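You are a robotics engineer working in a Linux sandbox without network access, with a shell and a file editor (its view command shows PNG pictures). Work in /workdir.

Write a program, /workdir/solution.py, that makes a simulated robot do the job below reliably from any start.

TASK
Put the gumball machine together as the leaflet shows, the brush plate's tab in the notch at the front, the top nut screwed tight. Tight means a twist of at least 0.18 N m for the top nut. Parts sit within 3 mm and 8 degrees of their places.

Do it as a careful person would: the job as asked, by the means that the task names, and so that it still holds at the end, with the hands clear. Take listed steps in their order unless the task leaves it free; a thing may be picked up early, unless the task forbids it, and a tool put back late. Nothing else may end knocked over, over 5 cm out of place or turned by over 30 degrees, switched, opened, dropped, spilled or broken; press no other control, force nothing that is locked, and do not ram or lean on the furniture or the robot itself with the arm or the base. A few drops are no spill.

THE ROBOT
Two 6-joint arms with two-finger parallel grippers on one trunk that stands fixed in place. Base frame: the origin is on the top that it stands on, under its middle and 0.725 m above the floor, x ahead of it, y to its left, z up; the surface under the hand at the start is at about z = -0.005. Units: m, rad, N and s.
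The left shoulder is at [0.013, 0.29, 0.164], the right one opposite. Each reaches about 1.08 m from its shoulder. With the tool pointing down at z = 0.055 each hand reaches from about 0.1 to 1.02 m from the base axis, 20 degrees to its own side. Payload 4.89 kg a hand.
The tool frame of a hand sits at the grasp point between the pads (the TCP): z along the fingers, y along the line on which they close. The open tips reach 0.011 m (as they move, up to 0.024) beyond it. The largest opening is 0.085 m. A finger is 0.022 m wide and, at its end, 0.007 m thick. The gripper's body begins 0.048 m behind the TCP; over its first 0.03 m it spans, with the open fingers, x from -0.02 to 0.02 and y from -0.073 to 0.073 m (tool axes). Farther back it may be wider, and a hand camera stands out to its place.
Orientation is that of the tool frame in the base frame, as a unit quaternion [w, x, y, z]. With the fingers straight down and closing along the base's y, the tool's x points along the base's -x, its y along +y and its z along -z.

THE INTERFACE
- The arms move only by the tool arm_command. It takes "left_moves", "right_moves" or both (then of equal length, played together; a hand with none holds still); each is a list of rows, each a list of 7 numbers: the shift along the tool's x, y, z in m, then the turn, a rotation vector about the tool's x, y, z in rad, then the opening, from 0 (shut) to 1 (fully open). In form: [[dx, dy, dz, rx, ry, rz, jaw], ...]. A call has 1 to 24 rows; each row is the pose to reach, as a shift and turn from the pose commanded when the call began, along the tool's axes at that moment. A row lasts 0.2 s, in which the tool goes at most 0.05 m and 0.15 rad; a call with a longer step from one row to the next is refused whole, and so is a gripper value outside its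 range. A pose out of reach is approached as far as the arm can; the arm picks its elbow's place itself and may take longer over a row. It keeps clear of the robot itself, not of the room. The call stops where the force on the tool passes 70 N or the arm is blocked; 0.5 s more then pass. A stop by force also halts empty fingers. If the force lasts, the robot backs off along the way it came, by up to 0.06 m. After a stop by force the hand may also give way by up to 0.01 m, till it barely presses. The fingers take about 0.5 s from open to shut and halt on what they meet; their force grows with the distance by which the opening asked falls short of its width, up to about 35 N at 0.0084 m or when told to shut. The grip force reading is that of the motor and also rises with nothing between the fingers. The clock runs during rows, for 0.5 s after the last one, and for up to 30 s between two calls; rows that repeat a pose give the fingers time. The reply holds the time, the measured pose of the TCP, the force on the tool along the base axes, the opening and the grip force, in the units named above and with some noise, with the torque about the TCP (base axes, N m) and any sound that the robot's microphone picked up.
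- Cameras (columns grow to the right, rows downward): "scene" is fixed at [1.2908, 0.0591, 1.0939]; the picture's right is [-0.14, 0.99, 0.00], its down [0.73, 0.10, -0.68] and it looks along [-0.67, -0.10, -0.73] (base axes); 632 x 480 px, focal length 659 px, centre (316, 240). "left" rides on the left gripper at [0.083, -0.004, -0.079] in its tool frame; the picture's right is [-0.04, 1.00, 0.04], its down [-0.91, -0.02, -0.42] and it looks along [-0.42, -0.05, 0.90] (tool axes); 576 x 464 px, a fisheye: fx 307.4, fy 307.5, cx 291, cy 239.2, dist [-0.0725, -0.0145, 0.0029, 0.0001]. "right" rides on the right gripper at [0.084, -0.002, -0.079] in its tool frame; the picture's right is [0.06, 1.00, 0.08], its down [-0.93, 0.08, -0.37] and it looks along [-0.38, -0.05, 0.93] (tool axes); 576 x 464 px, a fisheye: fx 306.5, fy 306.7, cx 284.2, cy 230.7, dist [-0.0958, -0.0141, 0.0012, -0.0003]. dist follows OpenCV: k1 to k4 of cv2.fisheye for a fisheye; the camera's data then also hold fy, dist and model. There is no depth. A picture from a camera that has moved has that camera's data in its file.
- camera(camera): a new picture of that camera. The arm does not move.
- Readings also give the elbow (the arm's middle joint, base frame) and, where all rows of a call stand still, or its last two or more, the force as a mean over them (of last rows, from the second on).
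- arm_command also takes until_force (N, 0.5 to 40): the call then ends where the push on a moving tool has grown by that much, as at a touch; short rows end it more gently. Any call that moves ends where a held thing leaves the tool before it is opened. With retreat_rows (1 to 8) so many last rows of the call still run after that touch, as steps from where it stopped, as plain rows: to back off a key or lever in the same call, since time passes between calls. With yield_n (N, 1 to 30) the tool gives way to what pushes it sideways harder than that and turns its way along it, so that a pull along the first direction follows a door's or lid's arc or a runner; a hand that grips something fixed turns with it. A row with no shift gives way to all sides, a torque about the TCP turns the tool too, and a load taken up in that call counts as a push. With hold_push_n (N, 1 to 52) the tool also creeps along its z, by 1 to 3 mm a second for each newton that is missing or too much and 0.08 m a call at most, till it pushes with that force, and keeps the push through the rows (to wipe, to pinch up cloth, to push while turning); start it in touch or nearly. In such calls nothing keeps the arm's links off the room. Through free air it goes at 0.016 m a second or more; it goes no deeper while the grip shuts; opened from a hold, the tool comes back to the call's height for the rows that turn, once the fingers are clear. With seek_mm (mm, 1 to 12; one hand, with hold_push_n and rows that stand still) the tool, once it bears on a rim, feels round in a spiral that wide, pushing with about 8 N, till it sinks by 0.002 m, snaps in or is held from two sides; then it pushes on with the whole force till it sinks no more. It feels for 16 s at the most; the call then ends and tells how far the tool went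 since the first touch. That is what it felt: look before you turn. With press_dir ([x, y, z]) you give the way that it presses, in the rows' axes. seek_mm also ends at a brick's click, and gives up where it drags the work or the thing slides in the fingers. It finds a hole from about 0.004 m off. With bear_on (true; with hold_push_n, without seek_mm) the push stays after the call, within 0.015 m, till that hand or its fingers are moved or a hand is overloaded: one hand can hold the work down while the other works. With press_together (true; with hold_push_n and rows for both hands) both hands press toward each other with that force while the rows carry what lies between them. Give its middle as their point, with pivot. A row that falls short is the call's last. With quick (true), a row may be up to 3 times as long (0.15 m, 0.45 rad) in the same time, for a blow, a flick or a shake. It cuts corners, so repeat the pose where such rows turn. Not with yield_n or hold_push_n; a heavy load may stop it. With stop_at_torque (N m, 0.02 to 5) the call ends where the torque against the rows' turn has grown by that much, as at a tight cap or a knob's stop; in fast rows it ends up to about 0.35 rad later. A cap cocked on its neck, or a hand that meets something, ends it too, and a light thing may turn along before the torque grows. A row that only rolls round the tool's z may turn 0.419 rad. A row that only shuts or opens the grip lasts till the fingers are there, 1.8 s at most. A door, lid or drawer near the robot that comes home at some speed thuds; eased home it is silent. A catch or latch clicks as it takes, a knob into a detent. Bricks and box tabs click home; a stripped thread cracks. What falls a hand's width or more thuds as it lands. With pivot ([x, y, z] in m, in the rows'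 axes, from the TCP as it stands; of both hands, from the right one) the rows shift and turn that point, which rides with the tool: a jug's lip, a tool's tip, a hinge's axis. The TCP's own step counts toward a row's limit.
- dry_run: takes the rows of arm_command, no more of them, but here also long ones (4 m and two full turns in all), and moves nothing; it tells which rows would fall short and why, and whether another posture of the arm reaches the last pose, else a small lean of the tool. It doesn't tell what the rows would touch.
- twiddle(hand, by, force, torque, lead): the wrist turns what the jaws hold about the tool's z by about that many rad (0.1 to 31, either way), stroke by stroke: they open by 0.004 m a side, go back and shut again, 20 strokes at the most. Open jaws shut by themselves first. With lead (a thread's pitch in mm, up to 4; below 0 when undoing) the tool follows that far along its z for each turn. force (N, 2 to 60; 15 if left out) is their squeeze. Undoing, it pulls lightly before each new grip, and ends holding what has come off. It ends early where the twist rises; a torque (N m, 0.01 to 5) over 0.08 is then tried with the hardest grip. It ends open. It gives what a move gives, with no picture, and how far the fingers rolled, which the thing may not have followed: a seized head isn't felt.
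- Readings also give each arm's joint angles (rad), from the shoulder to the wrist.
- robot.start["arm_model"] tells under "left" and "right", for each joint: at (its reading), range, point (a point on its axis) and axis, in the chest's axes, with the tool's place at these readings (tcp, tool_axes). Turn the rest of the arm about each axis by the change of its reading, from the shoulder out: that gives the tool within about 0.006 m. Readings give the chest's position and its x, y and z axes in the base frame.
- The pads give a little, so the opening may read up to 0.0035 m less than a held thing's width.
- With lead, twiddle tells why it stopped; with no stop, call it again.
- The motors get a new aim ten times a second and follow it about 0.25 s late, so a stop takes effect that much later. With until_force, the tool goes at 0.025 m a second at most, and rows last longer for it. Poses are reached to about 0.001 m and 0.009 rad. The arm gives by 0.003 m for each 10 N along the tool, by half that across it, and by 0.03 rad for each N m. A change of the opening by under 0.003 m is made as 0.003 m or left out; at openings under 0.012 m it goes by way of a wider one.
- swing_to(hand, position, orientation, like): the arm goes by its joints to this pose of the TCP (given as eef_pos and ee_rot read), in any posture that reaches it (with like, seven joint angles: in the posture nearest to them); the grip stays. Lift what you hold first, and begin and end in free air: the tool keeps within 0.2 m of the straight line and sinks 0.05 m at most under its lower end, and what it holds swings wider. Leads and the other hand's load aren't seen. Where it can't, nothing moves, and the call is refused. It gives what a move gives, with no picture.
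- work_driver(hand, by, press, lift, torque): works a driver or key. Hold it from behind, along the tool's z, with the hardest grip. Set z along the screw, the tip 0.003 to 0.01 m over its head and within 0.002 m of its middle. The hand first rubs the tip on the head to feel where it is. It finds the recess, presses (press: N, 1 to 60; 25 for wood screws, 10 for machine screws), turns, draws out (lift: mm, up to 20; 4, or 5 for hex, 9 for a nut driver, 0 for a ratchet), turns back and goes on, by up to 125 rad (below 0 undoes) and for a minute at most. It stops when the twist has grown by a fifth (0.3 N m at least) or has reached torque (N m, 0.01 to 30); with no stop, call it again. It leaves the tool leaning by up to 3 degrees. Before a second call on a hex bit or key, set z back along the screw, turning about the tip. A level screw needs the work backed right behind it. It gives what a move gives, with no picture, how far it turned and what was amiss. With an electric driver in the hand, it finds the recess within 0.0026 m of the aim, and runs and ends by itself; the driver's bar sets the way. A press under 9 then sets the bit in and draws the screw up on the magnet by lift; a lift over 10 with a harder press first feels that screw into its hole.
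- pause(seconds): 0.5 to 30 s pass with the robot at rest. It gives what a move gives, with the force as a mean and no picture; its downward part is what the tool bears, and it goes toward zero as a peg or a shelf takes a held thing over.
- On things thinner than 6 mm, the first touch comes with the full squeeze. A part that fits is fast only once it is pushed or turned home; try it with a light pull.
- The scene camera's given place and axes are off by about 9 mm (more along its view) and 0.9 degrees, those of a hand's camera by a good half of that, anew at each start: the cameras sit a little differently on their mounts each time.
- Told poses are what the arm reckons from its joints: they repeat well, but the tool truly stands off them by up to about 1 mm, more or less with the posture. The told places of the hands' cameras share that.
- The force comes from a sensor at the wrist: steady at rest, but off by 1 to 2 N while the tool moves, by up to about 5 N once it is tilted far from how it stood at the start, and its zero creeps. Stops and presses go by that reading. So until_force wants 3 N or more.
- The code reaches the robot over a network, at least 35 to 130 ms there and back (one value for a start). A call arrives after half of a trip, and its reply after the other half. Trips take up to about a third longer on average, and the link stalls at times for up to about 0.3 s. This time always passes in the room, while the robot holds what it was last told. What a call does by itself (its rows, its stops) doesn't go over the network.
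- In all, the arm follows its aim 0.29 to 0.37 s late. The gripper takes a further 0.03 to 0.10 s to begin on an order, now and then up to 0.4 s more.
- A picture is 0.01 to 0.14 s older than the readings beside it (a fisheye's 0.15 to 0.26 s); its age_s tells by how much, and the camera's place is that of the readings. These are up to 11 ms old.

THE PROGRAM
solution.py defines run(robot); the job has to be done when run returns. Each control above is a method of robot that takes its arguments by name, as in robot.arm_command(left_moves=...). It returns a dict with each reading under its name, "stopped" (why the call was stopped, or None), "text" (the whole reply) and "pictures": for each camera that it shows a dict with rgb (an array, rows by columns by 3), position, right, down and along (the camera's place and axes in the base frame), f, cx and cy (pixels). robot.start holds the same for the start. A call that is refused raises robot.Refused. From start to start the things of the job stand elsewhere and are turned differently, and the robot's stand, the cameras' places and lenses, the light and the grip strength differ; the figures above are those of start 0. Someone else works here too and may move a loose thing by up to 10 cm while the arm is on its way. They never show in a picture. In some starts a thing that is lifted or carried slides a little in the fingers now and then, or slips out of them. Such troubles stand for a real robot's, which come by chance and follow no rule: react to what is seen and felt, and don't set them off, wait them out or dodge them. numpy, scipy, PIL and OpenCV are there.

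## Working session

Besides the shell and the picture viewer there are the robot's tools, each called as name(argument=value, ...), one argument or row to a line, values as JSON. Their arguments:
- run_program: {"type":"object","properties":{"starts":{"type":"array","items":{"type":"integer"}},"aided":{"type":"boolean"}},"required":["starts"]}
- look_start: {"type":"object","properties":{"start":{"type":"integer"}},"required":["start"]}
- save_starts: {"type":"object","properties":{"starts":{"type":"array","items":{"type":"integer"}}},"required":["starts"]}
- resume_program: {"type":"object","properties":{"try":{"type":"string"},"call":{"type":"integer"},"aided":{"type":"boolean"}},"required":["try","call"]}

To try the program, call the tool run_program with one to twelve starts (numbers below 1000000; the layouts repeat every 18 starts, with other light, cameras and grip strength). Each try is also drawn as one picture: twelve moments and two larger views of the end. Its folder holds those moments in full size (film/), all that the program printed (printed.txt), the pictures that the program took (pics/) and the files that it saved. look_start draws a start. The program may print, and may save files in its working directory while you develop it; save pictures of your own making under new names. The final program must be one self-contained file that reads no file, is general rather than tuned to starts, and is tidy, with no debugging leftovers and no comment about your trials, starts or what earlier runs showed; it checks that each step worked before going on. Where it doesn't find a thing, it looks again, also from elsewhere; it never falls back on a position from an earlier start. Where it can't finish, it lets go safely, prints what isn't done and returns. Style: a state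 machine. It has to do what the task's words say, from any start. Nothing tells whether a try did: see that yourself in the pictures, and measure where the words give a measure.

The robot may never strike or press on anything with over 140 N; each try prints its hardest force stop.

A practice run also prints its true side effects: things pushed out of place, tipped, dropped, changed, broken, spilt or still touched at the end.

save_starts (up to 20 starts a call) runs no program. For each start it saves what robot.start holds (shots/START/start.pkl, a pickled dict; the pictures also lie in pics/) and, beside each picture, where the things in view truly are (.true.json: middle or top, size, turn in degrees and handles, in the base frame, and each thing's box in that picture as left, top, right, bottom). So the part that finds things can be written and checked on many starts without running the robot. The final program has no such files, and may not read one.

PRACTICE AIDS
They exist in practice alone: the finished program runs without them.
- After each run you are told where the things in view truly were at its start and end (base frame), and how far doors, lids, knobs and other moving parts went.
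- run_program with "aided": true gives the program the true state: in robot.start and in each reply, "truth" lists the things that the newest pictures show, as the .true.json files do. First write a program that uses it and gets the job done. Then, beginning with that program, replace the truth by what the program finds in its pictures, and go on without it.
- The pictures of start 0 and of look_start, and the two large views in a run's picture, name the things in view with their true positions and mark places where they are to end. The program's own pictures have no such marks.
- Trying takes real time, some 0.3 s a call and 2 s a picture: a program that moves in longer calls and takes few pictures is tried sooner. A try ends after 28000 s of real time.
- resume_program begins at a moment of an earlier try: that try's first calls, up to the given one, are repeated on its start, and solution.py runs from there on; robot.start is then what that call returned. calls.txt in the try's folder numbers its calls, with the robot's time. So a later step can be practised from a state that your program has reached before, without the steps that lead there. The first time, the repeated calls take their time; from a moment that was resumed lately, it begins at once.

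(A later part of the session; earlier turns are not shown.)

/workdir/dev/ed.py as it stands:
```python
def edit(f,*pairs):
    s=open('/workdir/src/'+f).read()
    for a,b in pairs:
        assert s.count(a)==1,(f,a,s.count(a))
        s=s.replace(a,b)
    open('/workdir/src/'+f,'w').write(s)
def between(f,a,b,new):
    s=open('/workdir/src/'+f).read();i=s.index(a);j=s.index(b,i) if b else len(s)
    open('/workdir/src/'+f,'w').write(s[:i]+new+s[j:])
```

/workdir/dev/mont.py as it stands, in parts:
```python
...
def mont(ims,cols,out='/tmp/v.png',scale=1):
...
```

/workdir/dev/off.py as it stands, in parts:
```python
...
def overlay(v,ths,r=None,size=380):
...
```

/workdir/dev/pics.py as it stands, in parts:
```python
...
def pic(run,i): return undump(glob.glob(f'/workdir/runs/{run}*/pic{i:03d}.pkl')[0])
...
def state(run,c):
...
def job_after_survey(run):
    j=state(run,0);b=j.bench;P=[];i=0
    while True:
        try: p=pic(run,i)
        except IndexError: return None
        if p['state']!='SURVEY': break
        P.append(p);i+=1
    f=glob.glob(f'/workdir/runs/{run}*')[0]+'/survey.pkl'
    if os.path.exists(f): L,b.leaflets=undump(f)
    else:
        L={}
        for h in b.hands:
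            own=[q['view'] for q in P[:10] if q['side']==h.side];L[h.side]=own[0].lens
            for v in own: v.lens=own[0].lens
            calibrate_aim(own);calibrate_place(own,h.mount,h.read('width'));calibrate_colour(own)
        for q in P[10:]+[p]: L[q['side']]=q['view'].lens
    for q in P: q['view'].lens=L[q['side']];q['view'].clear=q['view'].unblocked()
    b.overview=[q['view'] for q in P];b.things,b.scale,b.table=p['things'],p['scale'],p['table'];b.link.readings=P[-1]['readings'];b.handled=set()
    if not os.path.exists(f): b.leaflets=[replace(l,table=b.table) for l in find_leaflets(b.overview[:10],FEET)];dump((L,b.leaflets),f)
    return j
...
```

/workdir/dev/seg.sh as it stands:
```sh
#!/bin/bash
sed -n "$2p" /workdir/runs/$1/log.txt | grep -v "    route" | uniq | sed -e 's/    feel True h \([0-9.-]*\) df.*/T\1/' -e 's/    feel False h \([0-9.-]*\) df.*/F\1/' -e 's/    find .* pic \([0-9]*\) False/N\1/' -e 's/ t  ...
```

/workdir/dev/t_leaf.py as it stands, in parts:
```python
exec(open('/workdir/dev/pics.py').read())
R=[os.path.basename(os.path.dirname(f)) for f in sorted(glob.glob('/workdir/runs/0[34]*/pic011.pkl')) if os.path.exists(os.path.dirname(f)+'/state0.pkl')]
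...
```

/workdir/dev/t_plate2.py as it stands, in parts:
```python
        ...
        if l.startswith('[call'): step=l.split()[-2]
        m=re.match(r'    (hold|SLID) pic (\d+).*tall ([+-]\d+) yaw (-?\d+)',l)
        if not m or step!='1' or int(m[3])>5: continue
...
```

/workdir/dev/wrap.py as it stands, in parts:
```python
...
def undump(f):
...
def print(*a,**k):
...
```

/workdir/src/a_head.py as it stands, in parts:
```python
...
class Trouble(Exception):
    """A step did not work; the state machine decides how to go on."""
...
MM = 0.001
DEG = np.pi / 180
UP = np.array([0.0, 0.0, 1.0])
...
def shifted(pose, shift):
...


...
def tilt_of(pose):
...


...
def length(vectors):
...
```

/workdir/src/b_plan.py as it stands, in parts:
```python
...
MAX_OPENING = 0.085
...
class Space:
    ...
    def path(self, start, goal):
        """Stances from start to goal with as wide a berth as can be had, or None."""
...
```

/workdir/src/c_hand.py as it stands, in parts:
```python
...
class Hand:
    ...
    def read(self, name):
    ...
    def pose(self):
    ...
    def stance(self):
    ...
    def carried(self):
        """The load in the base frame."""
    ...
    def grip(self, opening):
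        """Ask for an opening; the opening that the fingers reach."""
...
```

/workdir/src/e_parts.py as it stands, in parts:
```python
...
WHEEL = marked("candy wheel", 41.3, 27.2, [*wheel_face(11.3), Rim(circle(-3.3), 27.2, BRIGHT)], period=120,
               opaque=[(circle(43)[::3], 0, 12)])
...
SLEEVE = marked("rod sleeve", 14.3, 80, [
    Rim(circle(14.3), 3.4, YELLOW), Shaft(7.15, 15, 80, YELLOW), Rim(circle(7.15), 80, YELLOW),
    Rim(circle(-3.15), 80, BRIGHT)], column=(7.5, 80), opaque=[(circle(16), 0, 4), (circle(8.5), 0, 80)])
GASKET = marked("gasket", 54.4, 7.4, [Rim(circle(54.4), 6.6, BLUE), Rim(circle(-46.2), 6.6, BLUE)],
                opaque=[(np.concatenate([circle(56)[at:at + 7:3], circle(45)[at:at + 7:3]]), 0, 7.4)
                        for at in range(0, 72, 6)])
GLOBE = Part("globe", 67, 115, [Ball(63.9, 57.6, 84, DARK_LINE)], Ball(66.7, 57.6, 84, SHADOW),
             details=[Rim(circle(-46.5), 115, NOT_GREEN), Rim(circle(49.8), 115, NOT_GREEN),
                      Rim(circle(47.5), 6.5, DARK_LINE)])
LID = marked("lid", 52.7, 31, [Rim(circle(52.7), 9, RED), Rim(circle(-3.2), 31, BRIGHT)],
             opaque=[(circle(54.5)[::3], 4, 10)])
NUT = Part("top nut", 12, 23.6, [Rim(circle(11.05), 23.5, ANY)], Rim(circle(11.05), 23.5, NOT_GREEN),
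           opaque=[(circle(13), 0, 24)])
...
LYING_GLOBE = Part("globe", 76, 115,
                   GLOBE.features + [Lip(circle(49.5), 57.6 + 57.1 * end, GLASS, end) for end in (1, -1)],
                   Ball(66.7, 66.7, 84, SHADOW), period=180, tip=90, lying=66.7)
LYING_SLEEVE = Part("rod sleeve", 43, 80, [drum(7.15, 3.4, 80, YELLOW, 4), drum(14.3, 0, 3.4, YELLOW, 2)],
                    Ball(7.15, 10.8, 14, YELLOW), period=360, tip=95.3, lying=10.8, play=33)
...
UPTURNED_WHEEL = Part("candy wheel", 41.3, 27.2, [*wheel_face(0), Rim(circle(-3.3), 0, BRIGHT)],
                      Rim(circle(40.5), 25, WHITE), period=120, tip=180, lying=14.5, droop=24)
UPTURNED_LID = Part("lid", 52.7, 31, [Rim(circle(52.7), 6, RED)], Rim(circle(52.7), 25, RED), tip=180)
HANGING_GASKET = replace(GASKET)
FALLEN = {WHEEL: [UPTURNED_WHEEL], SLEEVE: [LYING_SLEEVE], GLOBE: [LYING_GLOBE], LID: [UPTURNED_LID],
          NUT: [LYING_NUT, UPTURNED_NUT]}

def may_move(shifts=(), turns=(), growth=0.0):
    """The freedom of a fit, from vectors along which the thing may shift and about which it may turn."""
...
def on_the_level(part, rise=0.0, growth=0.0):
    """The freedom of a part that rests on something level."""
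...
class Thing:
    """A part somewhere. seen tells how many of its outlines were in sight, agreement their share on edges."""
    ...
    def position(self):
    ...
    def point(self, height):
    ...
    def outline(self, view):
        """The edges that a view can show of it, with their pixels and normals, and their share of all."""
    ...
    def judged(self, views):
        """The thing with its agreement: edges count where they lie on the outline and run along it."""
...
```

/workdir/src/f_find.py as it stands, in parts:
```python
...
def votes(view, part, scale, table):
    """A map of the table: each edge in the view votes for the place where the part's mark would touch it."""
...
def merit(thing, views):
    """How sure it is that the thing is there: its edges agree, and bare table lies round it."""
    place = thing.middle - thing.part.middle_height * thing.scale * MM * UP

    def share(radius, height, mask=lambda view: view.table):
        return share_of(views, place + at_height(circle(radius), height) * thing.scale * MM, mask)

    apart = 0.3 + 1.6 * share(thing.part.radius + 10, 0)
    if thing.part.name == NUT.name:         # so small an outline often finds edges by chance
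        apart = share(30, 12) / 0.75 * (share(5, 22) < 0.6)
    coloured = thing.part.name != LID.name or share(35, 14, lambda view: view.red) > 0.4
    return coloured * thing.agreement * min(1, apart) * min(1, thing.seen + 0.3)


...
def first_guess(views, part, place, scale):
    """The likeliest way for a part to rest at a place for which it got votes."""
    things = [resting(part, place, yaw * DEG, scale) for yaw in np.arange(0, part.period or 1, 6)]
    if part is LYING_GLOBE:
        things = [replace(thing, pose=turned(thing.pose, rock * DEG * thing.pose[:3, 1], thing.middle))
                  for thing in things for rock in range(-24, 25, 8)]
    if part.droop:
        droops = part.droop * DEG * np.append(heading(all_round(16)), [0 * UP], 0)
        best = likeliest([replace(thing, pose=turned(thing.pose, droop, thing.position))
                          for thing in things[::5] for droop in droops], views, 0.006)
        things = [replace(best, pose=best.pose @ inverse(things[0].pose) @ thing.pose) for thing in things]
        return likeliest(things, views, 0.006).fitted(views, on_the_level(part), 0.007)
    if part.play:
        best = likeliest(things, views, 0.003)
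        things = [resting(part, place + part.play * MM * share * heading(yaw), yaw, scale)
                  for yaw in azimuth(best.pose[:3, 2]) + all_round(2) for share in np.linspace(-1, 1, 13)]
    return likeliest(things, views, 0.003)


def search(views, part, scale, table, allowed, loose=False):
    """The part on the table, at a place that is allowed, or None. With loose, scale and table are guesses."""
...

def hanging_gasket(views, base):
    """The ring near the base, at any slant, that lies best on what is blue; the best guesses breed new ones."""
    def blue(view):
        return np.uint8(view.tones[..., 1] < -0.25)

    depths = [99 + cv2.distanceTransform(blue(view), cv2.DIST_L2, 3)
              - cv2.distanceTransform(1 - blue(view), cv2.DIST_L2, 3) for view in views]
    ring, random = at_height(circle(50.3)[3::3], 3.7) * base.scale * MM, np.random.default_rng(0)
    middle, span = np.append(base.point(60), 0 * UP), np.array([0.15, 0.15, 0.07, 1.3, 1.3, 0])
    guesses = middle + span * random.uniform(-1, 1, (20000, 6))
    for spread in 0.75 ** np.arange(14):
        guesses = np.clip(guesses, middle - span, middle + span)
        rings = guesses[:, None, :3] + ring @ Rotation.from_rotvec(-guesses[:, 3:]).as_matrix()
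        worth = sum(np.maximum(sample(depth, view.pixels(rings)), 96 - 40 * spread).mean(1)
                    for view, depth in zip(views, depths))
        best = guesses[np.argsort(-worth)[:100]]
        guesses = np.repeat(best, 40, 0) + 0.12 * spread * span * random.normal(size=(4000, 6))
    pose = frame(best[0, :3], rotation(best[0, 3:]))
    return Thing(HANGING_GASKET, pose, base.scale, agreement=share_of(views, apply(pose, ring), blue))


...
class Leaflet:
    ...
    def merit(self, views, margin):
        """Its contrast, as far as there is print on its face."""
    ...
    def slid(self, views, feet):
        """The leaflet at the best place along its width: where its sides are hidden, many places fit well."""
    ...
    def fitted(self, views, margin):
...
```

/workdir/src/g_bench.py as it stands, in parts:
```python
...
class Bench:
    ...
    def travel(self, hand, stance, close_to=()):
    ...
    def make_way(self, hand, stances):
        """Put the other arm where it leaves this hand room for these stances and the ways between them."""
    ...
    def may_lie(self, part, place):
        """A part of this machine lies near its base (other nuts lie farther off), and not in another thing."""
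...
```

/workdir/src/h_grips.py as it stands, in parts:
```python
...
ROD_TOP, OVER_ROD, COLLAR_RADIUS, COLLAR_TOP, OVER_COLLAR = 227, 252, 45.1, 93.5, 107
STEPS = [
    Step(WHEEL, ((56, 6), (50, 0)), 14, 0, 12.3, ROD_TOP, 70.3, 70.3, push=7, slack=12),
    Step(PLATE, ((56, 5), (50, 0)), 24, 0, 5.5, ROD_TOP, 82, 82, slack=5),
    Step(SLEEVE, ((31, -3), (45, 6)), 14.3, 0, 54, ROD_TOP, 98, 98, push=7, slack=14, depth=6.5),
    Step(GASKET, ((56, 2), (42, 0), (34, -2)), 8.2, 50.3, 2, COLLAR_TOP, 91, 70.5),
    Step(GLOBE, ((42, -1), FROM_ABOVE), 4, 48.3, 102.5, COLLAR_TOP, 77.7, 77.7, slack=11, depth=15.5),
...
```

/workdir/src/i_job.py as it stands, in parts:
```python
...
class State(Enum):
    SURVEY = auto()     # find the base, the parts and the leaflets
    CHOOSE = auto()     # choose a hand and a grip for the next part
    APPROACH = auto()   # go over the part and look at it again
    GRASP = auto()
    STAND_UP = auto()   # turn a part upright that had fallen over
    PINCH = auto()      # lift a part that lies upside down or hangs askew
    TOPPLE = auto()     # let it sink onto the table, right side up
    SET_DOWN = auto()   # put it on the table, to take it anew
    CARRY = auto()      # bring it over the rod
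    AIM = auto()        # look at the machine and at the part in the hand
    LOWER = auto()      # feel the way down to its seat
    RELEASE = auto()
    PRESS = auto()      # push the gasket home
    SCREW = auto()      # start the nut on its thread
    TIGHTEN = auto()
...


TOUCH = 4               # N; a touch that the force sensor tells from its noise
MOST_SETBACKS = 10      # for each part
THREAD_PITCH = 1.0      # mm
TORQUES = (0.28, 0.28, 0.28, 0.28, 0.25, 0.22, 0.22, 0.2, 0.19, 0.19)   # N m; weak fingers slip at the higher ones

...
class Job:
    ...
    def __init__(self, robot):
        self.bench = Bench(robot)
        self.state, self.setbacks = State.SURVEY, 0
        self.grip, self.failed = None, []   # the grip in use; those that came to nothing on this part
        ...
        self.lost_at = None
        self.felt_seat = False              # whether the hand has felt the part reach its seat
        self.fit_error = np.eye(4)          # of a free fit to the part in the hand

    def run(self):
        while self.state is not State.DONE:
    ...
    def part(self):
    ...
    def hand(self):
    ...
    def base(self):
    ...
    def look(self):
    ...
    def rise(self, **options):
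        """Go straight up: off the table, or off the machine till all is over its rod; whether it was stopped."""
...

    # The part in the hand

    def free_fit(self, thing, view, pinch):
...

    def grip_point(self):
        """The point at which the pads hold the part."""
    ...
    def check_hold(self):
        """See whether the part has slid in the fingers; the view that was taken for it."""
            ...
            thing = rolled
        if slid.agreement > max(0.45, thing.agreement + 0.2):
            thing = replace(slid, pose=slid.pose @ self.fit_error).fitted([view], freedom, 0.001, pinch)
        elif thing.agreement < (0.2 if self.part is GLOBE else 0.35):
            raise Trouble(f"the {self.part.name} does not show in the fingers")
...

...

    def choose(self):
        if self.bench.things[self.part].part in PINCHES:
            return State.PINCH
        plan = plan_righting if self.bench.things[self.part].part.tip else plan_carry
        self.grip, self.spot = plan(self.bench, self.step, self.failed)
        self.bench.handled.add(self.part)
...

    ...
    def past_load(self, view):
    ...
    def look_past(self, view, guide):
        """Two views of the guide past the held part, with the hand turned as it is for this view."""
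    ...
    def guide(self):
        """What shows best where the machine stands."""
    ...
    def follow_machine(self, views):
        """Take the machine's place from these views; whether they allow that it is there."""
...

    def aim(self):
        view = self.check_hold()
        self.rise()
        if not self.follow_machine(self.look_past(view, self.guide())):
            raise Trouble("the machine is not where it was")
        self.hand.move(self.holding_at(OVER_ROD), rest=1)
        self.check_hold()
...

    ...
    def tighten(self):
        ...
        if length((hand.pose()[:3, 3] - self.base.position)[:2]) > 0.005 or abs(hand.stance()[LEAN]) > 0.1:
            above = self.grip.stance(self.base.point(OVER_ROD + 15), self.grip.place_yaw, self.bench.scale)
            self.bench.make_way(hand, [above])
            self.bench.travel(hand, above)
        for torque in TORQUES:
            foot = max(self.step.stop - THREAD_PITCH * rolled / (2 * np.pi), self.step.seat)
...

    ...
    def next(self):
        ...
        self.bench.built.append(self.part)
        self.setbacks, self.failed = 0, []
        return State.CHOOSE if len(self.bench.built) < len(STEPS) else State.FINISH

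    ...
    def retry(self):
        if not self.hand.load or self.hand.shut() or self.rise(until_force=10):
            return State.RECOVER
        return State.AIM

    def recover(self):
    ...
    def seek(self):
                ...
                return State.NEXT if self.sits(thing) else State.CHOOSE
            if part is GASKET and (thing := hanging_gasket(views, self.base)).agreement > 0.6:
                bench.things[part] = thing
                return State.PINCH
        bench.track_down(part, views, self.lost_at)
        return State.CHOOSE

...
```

View /tmp/v.png

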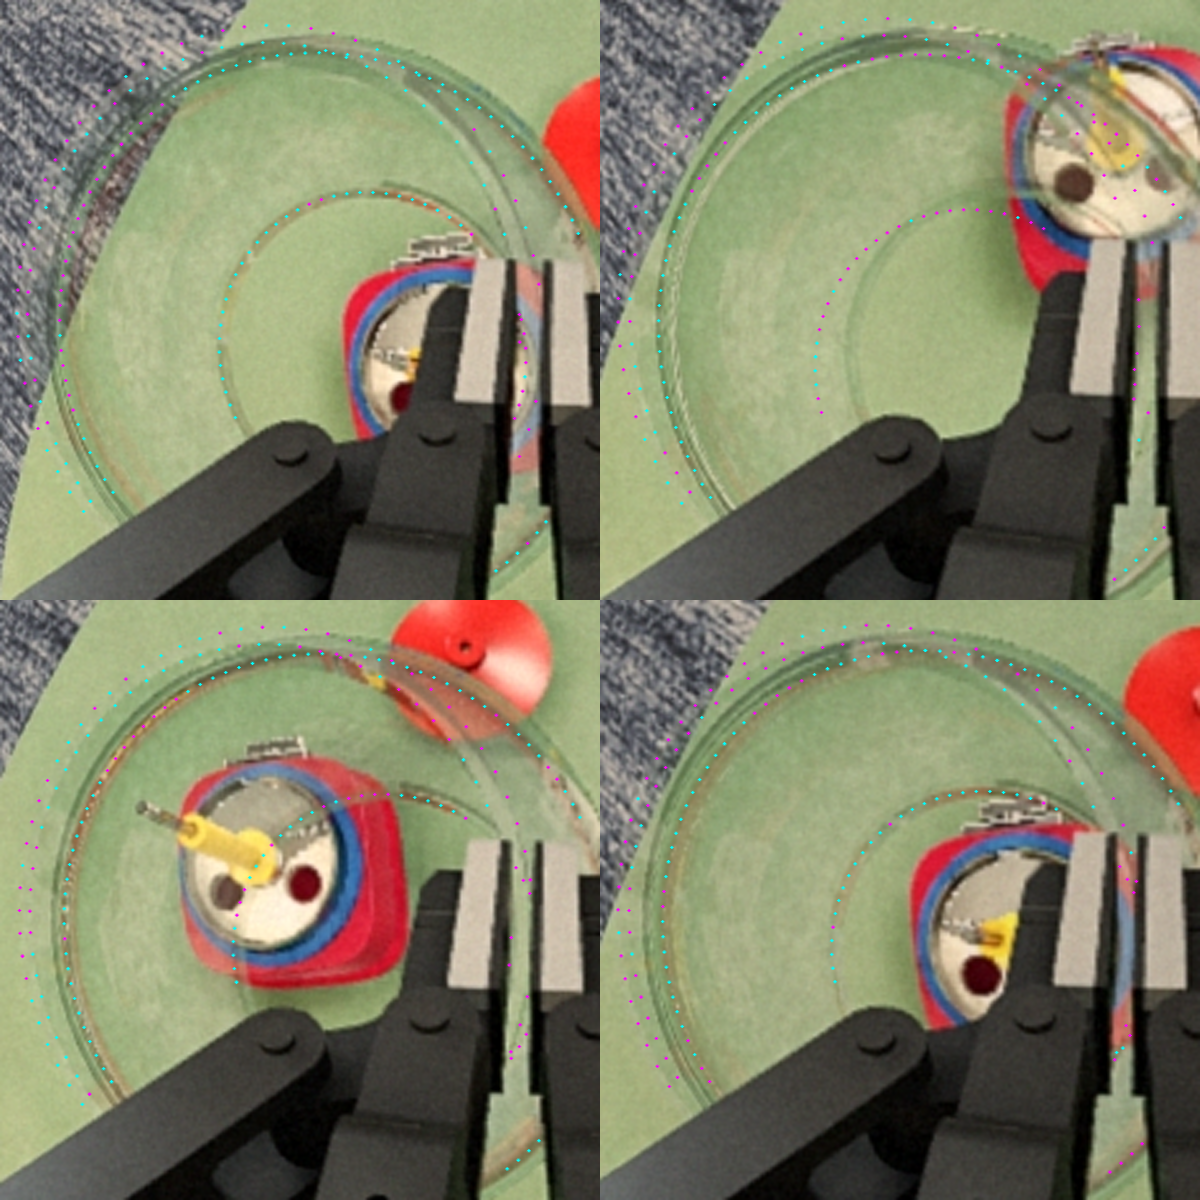

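```bash
cd /workdir && cat > /tmp/t.py <<'E'
import sys;sys.argv=['x']
exec(open('/workdir/dev/pics.py').read())
from collections import defaultdict
R=defaultdict(list)
for d in sorted(glob.glob('/workdir/runs/06[34]_*')):
    run=os.path.basename(d);L=open(d+'/log.txt').read().split('\n')
    for k,l in enumerate(L):
        m=re.match(r'\[call (\d+).*\] (\d) AIM',l)
        if not m: continue
        seg=[]
        for x in L[k+1:]:
            if x.startswith('['): break
            seg.append(x)
        H=[int(re.search(r'pic (\d+)',x)[1]) for x in seg if ' slide ' in x]
        if len(H)<2: continue
        j=state(run,int(m[1]));p0=pic(run,H[0]);p=pic(run,H[1])
        j.bench.link.readings=p['readings'];j.hand.load=p['held'];before=j.guide().position.copy();j.bench.things=p['things']
        g=j.guide();v=j.past_load(p['view']);f=g.fitted([v],on_the_level(g.part,0),0.006)
        moved=replace(g,pose=shifted(g.pose,(0.02,0.01,0))).fitted([v],on_the_level(g.part,0),0.006)
        R[int(m[2])].append((g.outline(v)[3],f.agreement,length((f.position-g.position)[:2])*1e3,length((before-g.position)[:2])*1e3,moved.agreement))
np.set_printoptions(precision=2)
for n in sorted(R):
    A=np.array(R[n]);print(STEPS[n].part.name)
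    for name,c in zip(('share','agree','1view-2view','before-2view','moved'),A.T): print('  ',name,c)
E
python /tmp/t.py; for n in 4; do awk -v n=$n '/^\[call/{cur=$(NF-1)} cur==n && / slide /{print $5,$7,$7-$5}' runs/0[456]*/log.txt | sort -k3 -g | tail -12; done; awk '/^\[call/{cur=$(NF-1)} cur==4 && / slide /' runs/0[456]*/log.txt | wc -l
```

```text
candy wheel
   share [0. 0. 0. 0. 0. 0. 0. 0. 0. 0. 0. 0. 0. 0. 0. 0.]
   agree [0. 0. 0. 0. 0. 0. 0. 0. 0. 0. 0. 0. 0. 0. 0. 0.]
   1view-2view [0. 0. 0. 0. 0. 0. 0. 0. 0. 0. 0. 0. 0. 0. 0. 0.]
   before-2view [0.39 0.88 0.37 0.49 1.33 0.71 1.34 0.95 1.26 0.12 1.13 0.89 1.55 0.49 1.34 1.34]
   moved [0. 0. 0. 0. 0. 0. 0. 0. 0. 0. 0. 0. 0. 0. 0. 0.]
brush plate
   share [0.   0.   0.19 0.   0.2  0.01 0.   0.17 0.01 0.15 0.26 0.22 0.22 0.18 0.08 0.05 0.  ]
   agree [0. 0. 0. 0. 0. 0. 0. 0. 0. 0. 0. 0. 0. 0. 0. 0. 0.]
   1view-2view [0. 0. 0. 0. 0. 0. 0. 0. 0. 0. 0. 0. 0. 0. 0. 0. 0.]
   before-2view [0.25 0.47 1.1  0.2  2.26 0.94 0.28 0.48 1.3  1.9  0.18 0.78 2.83 1.99 0.89 1.53 2.12]
   moved [0.   0.   0.   0.   0.   0.   0.   0.19 0.   0.   0.   0.21 0.   0.   0.   0.   0.  ]
rod sleeve
   share [0.46 0.45 0.53 0.45 0.42 0.45 0.45 0.46 0.38 0.43 0.33 0.48 0.5  0.54 0.46 0.51]
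   agree [0.99 0.97 0.98 0.97 1.   0.99 0.95 0.95 0.95 0.97 0.97 0.96 0.97 1.   0.98 0.92]
   1view-2view [0.81 0.59 0.29 0.28 1.21 0.63 0.56 0.08 0.37 0.23 0.67 0.38 0.88 0.69 1.69 0.43]
   before-2view [1.15 0.27 0.53 0.71 2.08 0.74 0.59 1.   1.1  1.95 1.17 0.84 1.66 0.77 0.13 2.29]
   moved [0.3  0.26 0.13 0.22 0.04 0.31 0.21 0.03 0.19 0.32 0.39 0.17 0.14 0.27 0.12 0.33]
gasket
   share [0.17 0.3  0.45 0.44 0.34 0.5  0.37 0.19 0.43 0.54 0.33 0.42 0.33 0.24 0.37]
   agree [0.   0.   0.71 0.65 0.8  0.71 0.78 0.   0.7  0.81 0.69 0.72 0.75 0.   0.82]
   1view-2view [0.   0.   0.16 0.29 0.74 0.36 0.32 0.   0.35 0.21 0.77 0.49 0.19 0.   0.74]
   before-2view [1.06 0.33 0.58 1.54 0.82 0.51 0.28 0.2  0.66 0.48 0.79 0.61 0.61 0.32 0.59]
   moved [0.   0.   0.2  0.24 0.   0.22 0.   0.   0.19 0.21 0.   0.09 0.   0.   0.  ]
globe
   share [0.21 0.27 0.65 0.39 0.22 0.45 0.53 0.15 0.24 0.23 0.42 0.61 0.44 0.51 0.57]
   agree [0.   0.   0.87 0.67 0.   0.71 0.85 0.   0.   0.   0.88 0.65 0.87 0.7  0.8 ]
   1view-2view [0.   0.   0.29 0.61 0.   0.54 0.18 0.   0.   0.   0.71 0.23 0.24 0.81 0.46]
   before-2view [1.11 0.41 0.66 1.29 1.03 0.88 0.9  2.25 0.84 1.39 1.16 0.62 0.37 2.1  2.54]
   moved [0.   0.   0.36 0.22 0.   0.28 0.24 0.   0.25 0.   0.   0.24 0.28 0.16 0.16]
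lid
   share [0.   0.   0.   0.   0.   0.   0.   0.   0.23 0.   0.   0.   0.   0.  ]
   agree [0. 0. 0. 0. 0. 0. 0. 0. 0. 0. 0. 0. 0. 0.]
   1view-2view [0. 0. 0. 0. 0. 0. 0. 0. 0. 0. 0. 0. 0. 0.]
   before-2view [1.28 0.55 1.06 0.48 0.28 0.44 0.3  0.79 0.75 0.73 0.08 0.36 0.56 0.24]
   moved [0. 0. 0. 0. 0. 0. 0. 0. 0. 0. 0. 0. 0. 0.]
top nut
   share [0.77 0.77 0.81 0.78 0.79 0.85 0.78 0.69 0.7  0.77 0.82 0.77 0.79 0.77 0.79 0.78 0.8 ]
   agree [0.87 0.78 0.6  0.66 0.87 0.79 0.65 0.73 0.77 0.77 0.68 0.64 0.87 0.64 0.89 0.68 0.64]
   1view-2view [0.14 0.04 0.4  0.13 0.24 0.42 0.3  0.47 0.3  0.57 0.25 0.3  0.2  0.32 0.15 0.11 0.47]
   before-2view [0.2  1.66 0.71 0.71 3.27 0.94 0.76 0.57 1.43 0.79 1.19 0.92 2.17 0.77 1.75 1.32 1.72]
   moved [0.06 0.07 0.04 0.08 0.07 0.07 0.04 0.03 0.07 0.05 0.03 0.05 0.14 0.06 0.06 0.09 0.06]
0.34 0.47 0.13
0.50 0.63 0.13
0.36 0.50 0.14
0.62 0.76 0.14
0.30 0.45 0.15
0.42 0.57 0.15
0.31 0.47 0.16
0.46 0.62 0.16
0.30 0.47 0.17
0.43 0.61 0.18
0.29 0.49 0.2
0.42 0.66 0.24
189
```

```bash
cd /workdir && grep -l "machine is not where" runs/*/log.txt runs/*/printed.txt 2>/dev/null; grep -n "" runs/064_start404/log.txt | sed -n '/3 AIM/,$p' | cut -c1-170 | head -50; rm -f /tmp/v.png; python dev/pics.py 064_start404 62 63 64 65 66 67
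```

```text
runs/035_start10/printed.txt
89:[call 166 t 348 real 486] 3 AIM
90:    hold pic 53 agree 0.84 free 0.87 slide [0.3 0.1 0.4] turn [ 0.  0. -0.] true-est [-1.  1. -1.] tall +0
91:    ! 170 heard: thud
92:    ! 170 stopped in row 5 (left hand): the held thing left the tool; the commanded pose is now the measured one
93:AIM: the gasket slipped out of the fingers
94:[call 170 t 352 real 494] 3 RECOVER
95:[call 174 t 357 real 498] 3 SEEK
96:    fit base pic 56 agree 0.71 seen 1.86 shift [-0.6  0.4  0. ] yaw 0.1 true-est [ 0. -0. -1.] tall +1 yaw 0
97:    find gasket pic 56 False
98:[call 178 t 364 real 508] 3 PINCH
99:    feel False h 45.5 df [-0.4 -0.5  0.3]
100:PINCH: the fingers did not close on the gasket
101:[call 184 t 389 real 534] 3 RECOVER
102:[call 189 t 395 real 538] 3 SEEK
103:    fit base pic 58 agree 0.79 seen 1.80 shift [ 0.3 -1.   0. ] yaw -0.1 true-est [-0.  1. -1.] tall +1 yaw 0
104:    find gasket pic 58 ('0.62', 0.0, array([ 0.2941,  0.6393, -0.0049]), array([0., 0., 1.]), 'true-est [ 1. -0.  8.] tall +20')
105:    find gasket pic 58 ('0.62', 0.0, array([ 0.2941,  0.6393, -0.0049]), array([0., 0., 1.]), 'true-est [ 1. -0.  8.] tall +20')
106:    find gasket pic 60 False
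107:    find gasket pic 60 False
108:    find gasket pic 61 False
109:    find gasket pic 62 False
110:    find gasket pic 63 False
111:    find gasket pic 64 False
112:    find gasket pic 65 False
113:    find gasket pic 66 False
114:    find gasket pic 67 False
115:    find gasket pic 68 False
116:    find gasket pic 69 False
117:    find gasket pic 70 False
118:    find gasket pic 71 False
119:    find gasket pic 72 False
120:    find gasket pic 73 False
121:    find gasket pic 74 False
122:    find gasket pic 75 False
123:SEEK: not found: gasket
124:[call 240 t 526 real 650] 3 RECOVER
125:[call 240 t 526 real 650] 3 SEEK
126:    fit base pic 77 agree 0.78 seen 2.00 shift [0.  0.5 0. ] yaw -0.0 true-est [-0.  0. -1.] tall +1 yaw 0
127:    find gasket pic 77 ('0.58', 0.0, array([ 0.2942,  0.639 , -0.0049]), array([0., 0., 1.]), 'true-est [1. 0. 8.] tall +20')
128:    find gasket pic 77 ('0.58', 0.0, array([ 0.2942,  0.639 , -0.0049]), array([0., 0., 1.]), 'true-est [1. 0. 8.] tall +20')
129:    find gasket pic 79 False
130:    find gasket pic 79 False
131:    find gasket pic 80 False
132:    find gasket pic 81 False
133:    find gasket pic 82 False
134:    find gasket pic 83 False
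135:    find gasket pic 84 False
136:    find gasket pic 85 False
137:    find gasket pic 86 False
138:    find gasket pic 87 False
```

View /tmp/v.png

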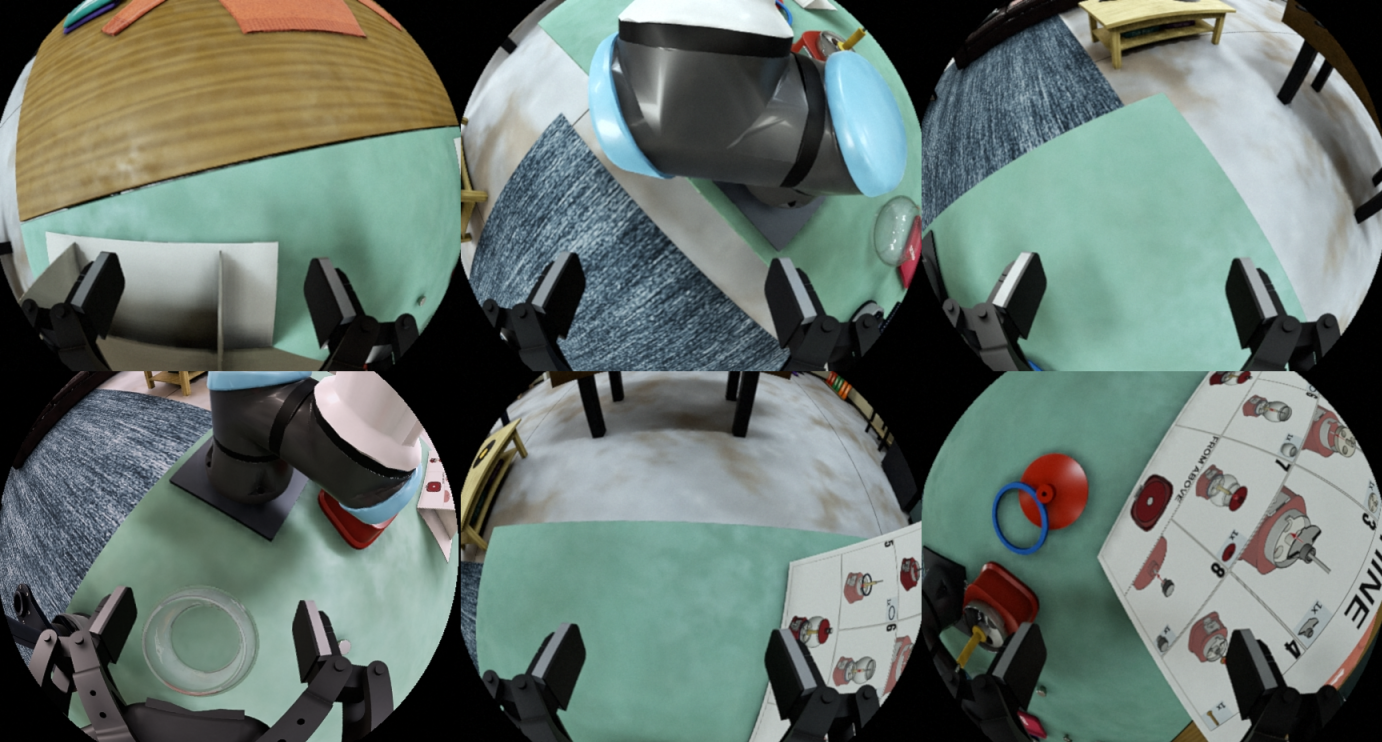

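```bash
cd /workdir && cp -r src bak/src_064 && cat > /tmp/e.py <<'E'
exec(open('/workdir/dev/ed.py').read())
edit('i_job.py',
("""    APPROACH = auto()   # go over""","""    SIGHT = auto()      # see just where the machine stands
    APPROACH = auto()   # go over"""),
("""    AIM = auto()        # look at the machine and at the part in the hand""","""    AIM = auto()        # look at the part in the hand, and line it up with the rod"""),
("""        self.felt_seat = False
        return State.APPROACH

    def approach""","""        self.felt_seat = False
        return State.SIGHT if self.spot is None else State.APPROACH

    def approach"""),
("""    def aim(self):
        view = self.check_hold()
        self.rise()
        if not self.follow_machine(self.look_past(view, self.guide())):
            raise Trouble("the machine is not where it was")
        self.hand.move""","""    def sight(self):
        \"\"\"The hand is turned as it will be with the part, so that its camera errs alike on part and machine.\"\"\"
        if not self.hand.load:
            self.hand.opening = MAX_OPENING
            self.go_over_rod()
        if not self.follow_machine(self.look_past(self.look(), self.guide())):
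            raise Trouble("the machine is not where it was")
        return State.AIM if self.hand.load else State.APPROACH

    def aim(self):
        guide = self.guide()
        guide = guide.fitted([self.past_load(self.check_hold())], on_the_level(guide.part), 0)
        if guide.seen and guide.agreement < 0.4:
            raise Trouble("the machine is not where it was")
        self.rise()
        self.hand.move"""),
("""            above = self.grip.stance(self.base.point(OVER_ROD + 15), self.grip.place_yaw, self.bench.scale)
            self.bench.make_way(hand, [above])
            self.bench.travel(hand, above)
""","""            self.go_over_rod()
"""),
("""    # The part in the hand
""","""    def go_over_rod(self):
        above = self.grip.stance(self.base.point(OVER_ROD + 15), self.grip.place_yaw, self.bench.scale)
        self.bench.make_way(self.hand, [above])
        self.bench.travel(self.hand, above)

    # The part in the hand
"""),
("""            return State.RECOVER
        return State.AIM
""","""            return State.RECOVER
        return State.SIGHT
"""),
("""        if slid.agreement > max(0.45, thing.agreement + 0.2):""","""        least = 0.2 if self.part is GLOBE else 0.35
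        if slid.agreement > max(least + 0.1, thing.agreement + 0.2):"""),
("""        elif thing.agreement < (0.2 if self.part is GLOBE else 0.35):""","""        elif thing.agreement < least:"""),
)
E
python /tmp/e.py; cat src/c_hand.py; cat > /tmp/t.py <<'E'
import sys;sys.argv=['x']
exec(open('/workdir/dev/pics.py').read())
run='064_start406'
j=state(run,284)
for i in (78,79,80,81):
    p=pic(run,i);j.bench.link.readings=p['readings'];h=j.hand;h.load=p['held']
    view=p['view'];was=h.carried();across=h.pose()[:3,1];pinch=j.grip_point()
    freedom = may_move([0.0003 * across, 0.001 * np.cross(across, UP)], [0.01 * across, 0.01 * np.cross(across, UP)])
    print(i,was.fitted([view],freedom,0.001,pinch).agreement)
    j.look=lambda:view
    try: j.check_hold()
    except Trouble as e: print(e)
    print((h.carried().middle-was.middle)*1e3)
E
python /tmp/t.py
```

```text
# ---------------------------------------------------------------------------------------------
# The hands
# ---------------------------------------------------------------------------------------------

class Link:
    """The way to the robot; it keeps the newest readings."""

    def __init__(self, robot):
        self.robot, self.readings = robot, robot.start

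    def call(self, control, **arguments):
        try:
            reply = getattr(self.robot, control)(**arguments)
        except self.robot.Refused as refusal:
            raise Trouble(f"{control} was refused: {refusal}") from refusal
        if "left_eef_pos" in reply:
            self.readings = reply
        return reply


class Hand:
    """One arm with its gripper and camera; load is the thing that it holds, in the tool frame."""

    ROWS_PER_CALL = 24

    def __init__(self, link, side):
        self.link, self.side = link, side
        self.arm = Kinematics(side, link.readings)
        self.opening = MAX_OPENING
        self.load = None
        self.mount = inverse(self.pose()) @ told_pose(link.readings["pictures"][side])
        self.lens = Lens(link.readings["pictures"][side])

    def read(self, name):
        return np.array(self.link.readings[f"{self.side}_{name}"], float)

    def pose(self):
        return frame(self.read("eef_pos"), Rotation.from_quat(np.roll(self.read("ee_rot"), -1)).as_matrix())

    def joints(self):
        return np.delete(self.read("joint angles"), 2)

    def stance(self):
        return min((self.arm.stance_of(self.pose(), backward) for backward in (False, True)),
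                   key=lambda stance: abs(wrap(self.arm.mirror * stance[SWING] - self.joints()[0])))

    def shut(self):
        return self.read("width") < 0.0015

    def carried(self):
        """The load in the base frame."""
        return replace(self.load, pose=self.pose() @ self.load.pose)

    def shape(self, opening=None):
        return hand_balls(self.read("width") if opening is None else opening, self.mount[:3, 3])

    def load_shape(self):
        return self.load.balls() if self.load else np.zeros((0, 4))

    def balls(self):
        """Balls (x, y, z, radius) that cover the arm with its foot and its load."""
        centres, radii = self.arm.balls(self.stance()[None], np.concatenate([self.shape(), self.load_shape()]))
        foot = [(*self.arm.shoulder[:2], 0.1, 0.07), (*self.arm.shoulder[:2], 0.03, 0.09)]
        return np.concatenate([foot, np.column_stack([centres[0], radii])])

    def rows(self, poses):
        steps = [inverse(self.pose()) @ pose for pose in poses]
        return [[*map(float, step[:3, 3]), *map(float, rotation_vector(step[:3, :3])),
                 float(self.opening / MAX_OPENING)] for step in steps]

    def play(self, poses, **options):
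        """Go through the poses, one to a row; whether a stop that the options ask for ended it early."""
        for batch in np.array_split(np.array(poses), -(-len(poses) // self.ROWS_PER_CALL)):
            stopped = self.link.call("arm_command", **{f"{self.side}_moves": self.rows(batch)}, **options)["stopped"]
            if self.load and self.shut():
                raise Trouble(f"the {self.load.part.name} slipped out of the fingers")
            if stopped and not options:
                raise Trouble(stopped)
            if stopped:
                return True
            give = 0.012 + 0.0005 * options.get("until_force", 0)
            if length(self.pose()[:3, 3] - batch[-1][:3, 3]) > give and "hold_push_n" not in options:
                raise Trouble(f"the {self.side} arm fell short")
        return False

    def move(self, goal, speed=0.1, rest=0, **options):
        """Go to a pose in a straight line, and rest there for so many rows."""
        start = self.pose()
        shift, turn = goal[:3, 3] - start[:3, 3], rotation_vector(goal[:3, :3] @ start[:3, :3].T)
        count = int(max(length(shift) / (0.2 * speed), length(turn) / 0.1)) + 1
        poses = [frame(start[:3, 3] + share * shift, rotation(share * turn) @ start[:3, :3])
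                 for share in np.arange(1, count + 1) / count]
        return self.play(poses + [goal] * rest, **options)

    def feel(self, shift, force):
        """Move slowly by the shift; whether a push of that force ended the move early."""
        speed = max(0.012, length(shift) / 4.6)
        return self.move(shifted(self.pose(), shift), speed, until_force=force)

    def stances_for(self, places):
        """The stances that bring the load's foot to these places (x, y, z, the hand's yaw and lean)."""
        yaws, leans = places[:, 3], places[:, 4]
        return self.arm.stance(places[:, :3] - tool_axes(yaws, leans) @ self.load.position, yaws, leans)

    def follow(self, path, to_stances=np.asarray):
        """Go along a path, slowing to a rest at each corner."""
        poses, speed = [], 0.13 if self.load else 0.2
        for first, second in itertools.pairwise(path):
            stances = to_stances(np.linspace(first, second, 21))
            tcp, axes = self.arm.tool(stances)
            turns = rotation_vector(axes[1:] @ axes[:-1].transpose(0, 2, 1))
            count = int(20 * max(length(np.diff(tcp, axis=0)).max() / (0.2 * speed),
                                 length(turns).max() / (0.65 * speed),
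                                 np.abs(np.diff(stances[:, SWING])).max() / (0.5 * speed))) + 1
            shares = np.cumsum([0.5] + [1] * (count - 1) + [0.35, 0.15, 0]) / count
            poses += map(self.arm.pose, to_stances(first + np.outer(shares, second - first)))
        self.play(poses + poses[-1:])

    def swing_to(self, stance):
        pose = self.arm.pose(stance)
        self.link.call("swing_to", hand=self.side, position=pose[:3, 3].tolist(),
                       orientation=np.roll(Rotation.from_matrix(pose[:3, :3]).as_quat(), 1).tolist(),
                       like=np.insert(self.arm.joints(stance[None])[0][0], 2, 0).tolist())

    def grip(self, opening):
        """Ask for an opening; the opening that the fingers reach."""
        self.opening = float(np.clip(opening, 0, MAX_OPENING))
        self.play([self.pose()] * 2)
        return float(self.read("width"))

78 0.4979840613165887
    hold pic -1 agree 0.50 free 0.51 slide [ 0.3  0.2 -0.3] turn [ 0.3 -0.3  0.3] 
[0.1344 0.4297 0.4614]
79 0.14374520956274509
    SLID pic -1 agree 0.34 free 0.37 slide [-8.2 -0.7  9. ] turn [0.8 0.2 0.8] 
[  1.8582   0.542  -12.152 ]
80 0.18751269744957025
    SLID pic -1 agree 0.52 free 0.51 slide [-7.1 -0.3  5.1] turn [-3.2 -1.8 -2.9] 
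[-5.1474  1.7398 -8.4885]
81 0.08930716213911899
    SLID pic -1 agree 0.47 free 0.44 slide [-10.7   0.2   8.1] turn [-2.8 -1.8 -2.5] 
[ -5.586    2.4349 -12.9722]
```

```bash
cd /workdir && cat > /tmp/e.py <<'E'
exec(open('/workdir/dev/ed.py').read())
edit('i_job.py',
("""            self.hand.opening = MAX_OPENING
            self.go_over_rod()""","""            self.go_over_rod()"""),
("""            if part is GASKET and (thing := hanging_gasket(views, self.base)).agreement > 0.6:
                bench.things[part] = thing
                return State.PINCH
""","""            if part is GASKET and (thing := hanging_gasket(views, self.base.position, bench.scale)).agreement > 0.6:
                bench.things[part] = thing
                return State.CHOOSE
"""),
("""    def choose(self):
""","""    def choose(self):
        self.attempts += 1
        if self.attempts > MOST_ATTEMPTS:
            return State.FINISH
"""),
("MOST_SETBACKS = 10      # for each part\n","MOST_SETBACKS = 10      # for each part\nMOST_ATTEMPTS = 20      # to take a part\n"),
("self.state, self.setbacks = State.SURVEY, 0","self.state, self.attempts, self.setbacks = State.SURVEY, 0, 0"),
("self.setbacks, self.failed = 0, []","self.attempts, self.setbacks, self.failed = 0, 0, []"))
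edit('f_find.py',
("""def hanging_gasket(views, base):
    \"\"\"The ring near the base, at any""","""def hanging_gasket(views, place, scale, reach=0.15):
    \"\"\"The ring near a place, at any"""),
("3.7) * base.scale * MM","3.7) * scale * MM"),
("np.append(base.point(60), 0 * UP), np.array([0.15, 0.15, 0.07","np.append(place + 0.064 * UP, 0 * UP), np.array([reach, reach, 0.07"),
("Thing(HANGING_GASKET, pose, base.scale,","Thing(HANGING_GASKET, pose, scale,"),
("""for which it got votes.\"\"\"
""","""for which it got votes.\"\"\"
    if part is HANGING_GASKET:
        return hanging_gasket(views, place, scale, 0.04)
"""),
("""    coloured = thing""","""    if thing.part is HANGING_GASKET:
        apart = tilt_of(thing.pose) > 5 * DEG
    coloured = thing"""))
edit('e_parts.py',("HANGING_GASKET = replace(GASKET)","HANGING_GASKET = replace(GASKET, droop=90)"),
("""FALLEN = {WHEEL: [UPTURNED_WHEEL], SLEEVE: [LYING_SLEEVE], GLOBE: [LYING_GLOBE], LID: [UPTURNED_LID],
          NUT:""","""FALLEN = {WHEEL: [UPTURNED_WHEEL], SLEEVE: [LYING_SLEEVE], GASKET: [HANGING_GASKET], GLOBE: [LYING_GLOBE],
          LID: [UPTURNED_LID], NUT:"""))
E
python /tmp/e.py; cat > /tmp/t.py <<'E'
import sys;sys.argv=['x']
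exec(open('/workdir/dev/pics.py').read())
ims=[]
def test(run,call,I=None,show=True):
    j,_,n=undump(glob.glob(f'/workdir/runs/{run}*/state{call}.pkl')[0]);b=j.bench
    I=I or (n,n+1);V=[pic(run,i)['view'] for i in I];t0=time.time()
    out=[]
    for L in (GASKET,HANGING_GASKET):
        t=search(V,L,b.scale,b.table,lambda p:b.may_lie(GASKET,p));out.append(t)
    h=hanging_gasket(V,j.base.position,b.scale)
    print(run,I,[t and ('%.2f'%merit(t,V),(t.middle-j.base.position).round(3),'%.0f'%(tilt_of(t.pose)/DEG)) for t in out],'| %.2f'%h.agreement,(h.middle-j.base.position).round(3),'%.0f'%(tilt_of(h.pose)/DEG),'%.2f'%h.judged(V).agreement,'%.1fs'%(time.time()-t0))
    if show: ims.extend(overlay(v,[out[1] or h],size=300) for v in V)
for I in ((55,56),(57,58),(59,60),(76,77),(78,79)): test('064_start404',174,I,I[0] in(55,59))
for I in ((62,63),(64,65),(63,65),(66,68),(69,70)): test('064_start404',174,I,False)
for r,c in (('048_start220',108),('048_start225',104),('048_start230',137),('048_start216',105)): test(r,c)
mont(ims,4)
E
rm -f /tmp/v.png; python /tmp/t.py
```

```text
064_start404 (55, 56) [None, ('1.00', array([0.03 , 0.166, 0.011]), '10')] | 0.71 [0.038 0.147 0.03 ] 68 0.09 0.8s
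064_start404 (57, 58) [('0.62', array([0.03 , 0.166, 0.004]), '0'), ('0.87', array([0.03 , 0.165, 0.011]), '10')] | 0.71 [0.028 0.147 0.019] 63 0.25 0.8s
064_start404 (59, 60) [None, ('0.89', array([0.03 , 0.165, 0.013]), '9')] | 0.62 [0.024 0.148 0.01 ] 41 0.10 0.9s
064_start404 (76, 77) [('0.58', array([0.03 , 0.166, 0.004]), '0'), ('0.87', array([0.03 , 0.165, 0.012]), '10')] | 0.70 [0.027 0.147 0.019] 64 0.26 0.8s
064_start404 (78, 79) [None, ('0.93', array([0.03 , 0.165, 0.013]), '9')] | 0.58 [0.024 0.148 0.01 ] 41 0.10 0.9s
064_start404 (62, 63) [None, None] | 0.00 [-0.009 -0.038 -0.004] 58 0.00 1.7s
064_start404 (64, 65) [None, None] | 0.00 [-0.008  0.149 -0.004] 66 0.00 0.6s
064_start404 (63, 65) [None, None] | 0.00 [-0.01  -0.038 -0.004] 58 0.00 1.4s
064_start404 (66, 68) [None, None] | 0.00 [ 0.031 -0.094  0.011] 79 0.00 0.8s
064_start404 (69, 70) [None, None] | 0.00 [-0.15   0.065  0.021] 55 0.00 0.4sTraceback (most recent call last):
  File "/tmp/t.py", line 15, in <module>
    for r,c in (('048_start220',108),('048_start225',104),('048_start230',137),('048_start216',105)): test(r,c)
                                                                                                      ~~~~^^^^^
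  File "/tmp/t.py", line 6, in test
    I=I or (n,n+1);V=[pic(run,i)['view'] for i in I];t0=time.time()
                      ~~~^^^^^^^
  File "<string>", line 3, in pic
IndexError: list index out of range
```

View /tmp/v.png

```text
The path /tmp/v.png does not exist. Please provide a valid path.
```

```bash
cd /workdir && ls -d runs/0[45]*start2{20,25,30,16}; for d in runs/0[45]*start2{20,25,30,16}; do echo $d $(grep -m1 -A2 " 3 SEEK" $d/log.txt | tr '\n' ' ' | cut -c1-90); done
```

```text
runs/048_start216
runs/048_start220
runs/048_start225
runs/048_start230
runs/052_start220
runs/055_start225
runs/056_start230
runs/058_start216
runs/048_start220 [call 108 t 255 real 326] 3 SEEK
runs/052_start220 [call 108 t 256 real 0] 3 SEEK fit base pic 32 agree 0.78 seen 2.00 shift [0. 0.2 0.
runs/048_start225 [call 104 t 230 real 313] 3 SEEK
runs/055_start225 [call 104 t 231 real 0] 3 SEEK fit base pic 32 agree 0.63 seen 1.92 shift [-0.5 0.2
runs/048_start230 [call 101 t 236 real 320] 3 SEEK fit base pic 28 agree 0.83 seen 2.00 shift [-0.1 0.2
runs/056_start230 [call 137 t 302 real 0] 3 SEEK fit base pic 40 agree 0.77 seen 1.86 shift [0. 0.2 0.
runs/048_start216 [call 105 t 227 real 295] 3 SEEK
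runs/058_start216 [call 105 t 227 real 0] 3 SEEK fit base pic 32 agree 0.86 seen 2.00 shift [-0.1 0.2
```

```bash
cd /workdir && sed -i "s/(('048_start220',108),('048_start225',104),('048_start230',137),('048_start216',105))/(('052_start220',108),('055_start225',104),('056_start230',137),('058_start216',105),('048_start230',101))/" /tmp/t.py; python /tmp/t.py | tail -5
```

```text
052_start220 (31, 32) [None, ('0.75', array([-0.013,  0.034,  0.09 ]), '34')] | 0.96 [-0.012  0.035  0.091] 33 0.50 2.1s
055_start225 (31, 32) [None, None] | 0.96 [ 0.014 -0.011  0.11 ] 28 0.71 1.5s
056_start230 (39, 40) [None, None] | 0.81 [0.037 0.003 0.093] 34 0.62 1.2s
058_start216 (31, 32) [None, ('0.90', array([ 0.099, -0.081,  0.011]), '8')] | 0.90 [ 0.099 -0.082  0.012] 9 0.88 0.7s
048_start230 (27, 28) [None, None] | 0.17 [ 0.109 -0.134 -0.004] 88 0.07 0.7s
```

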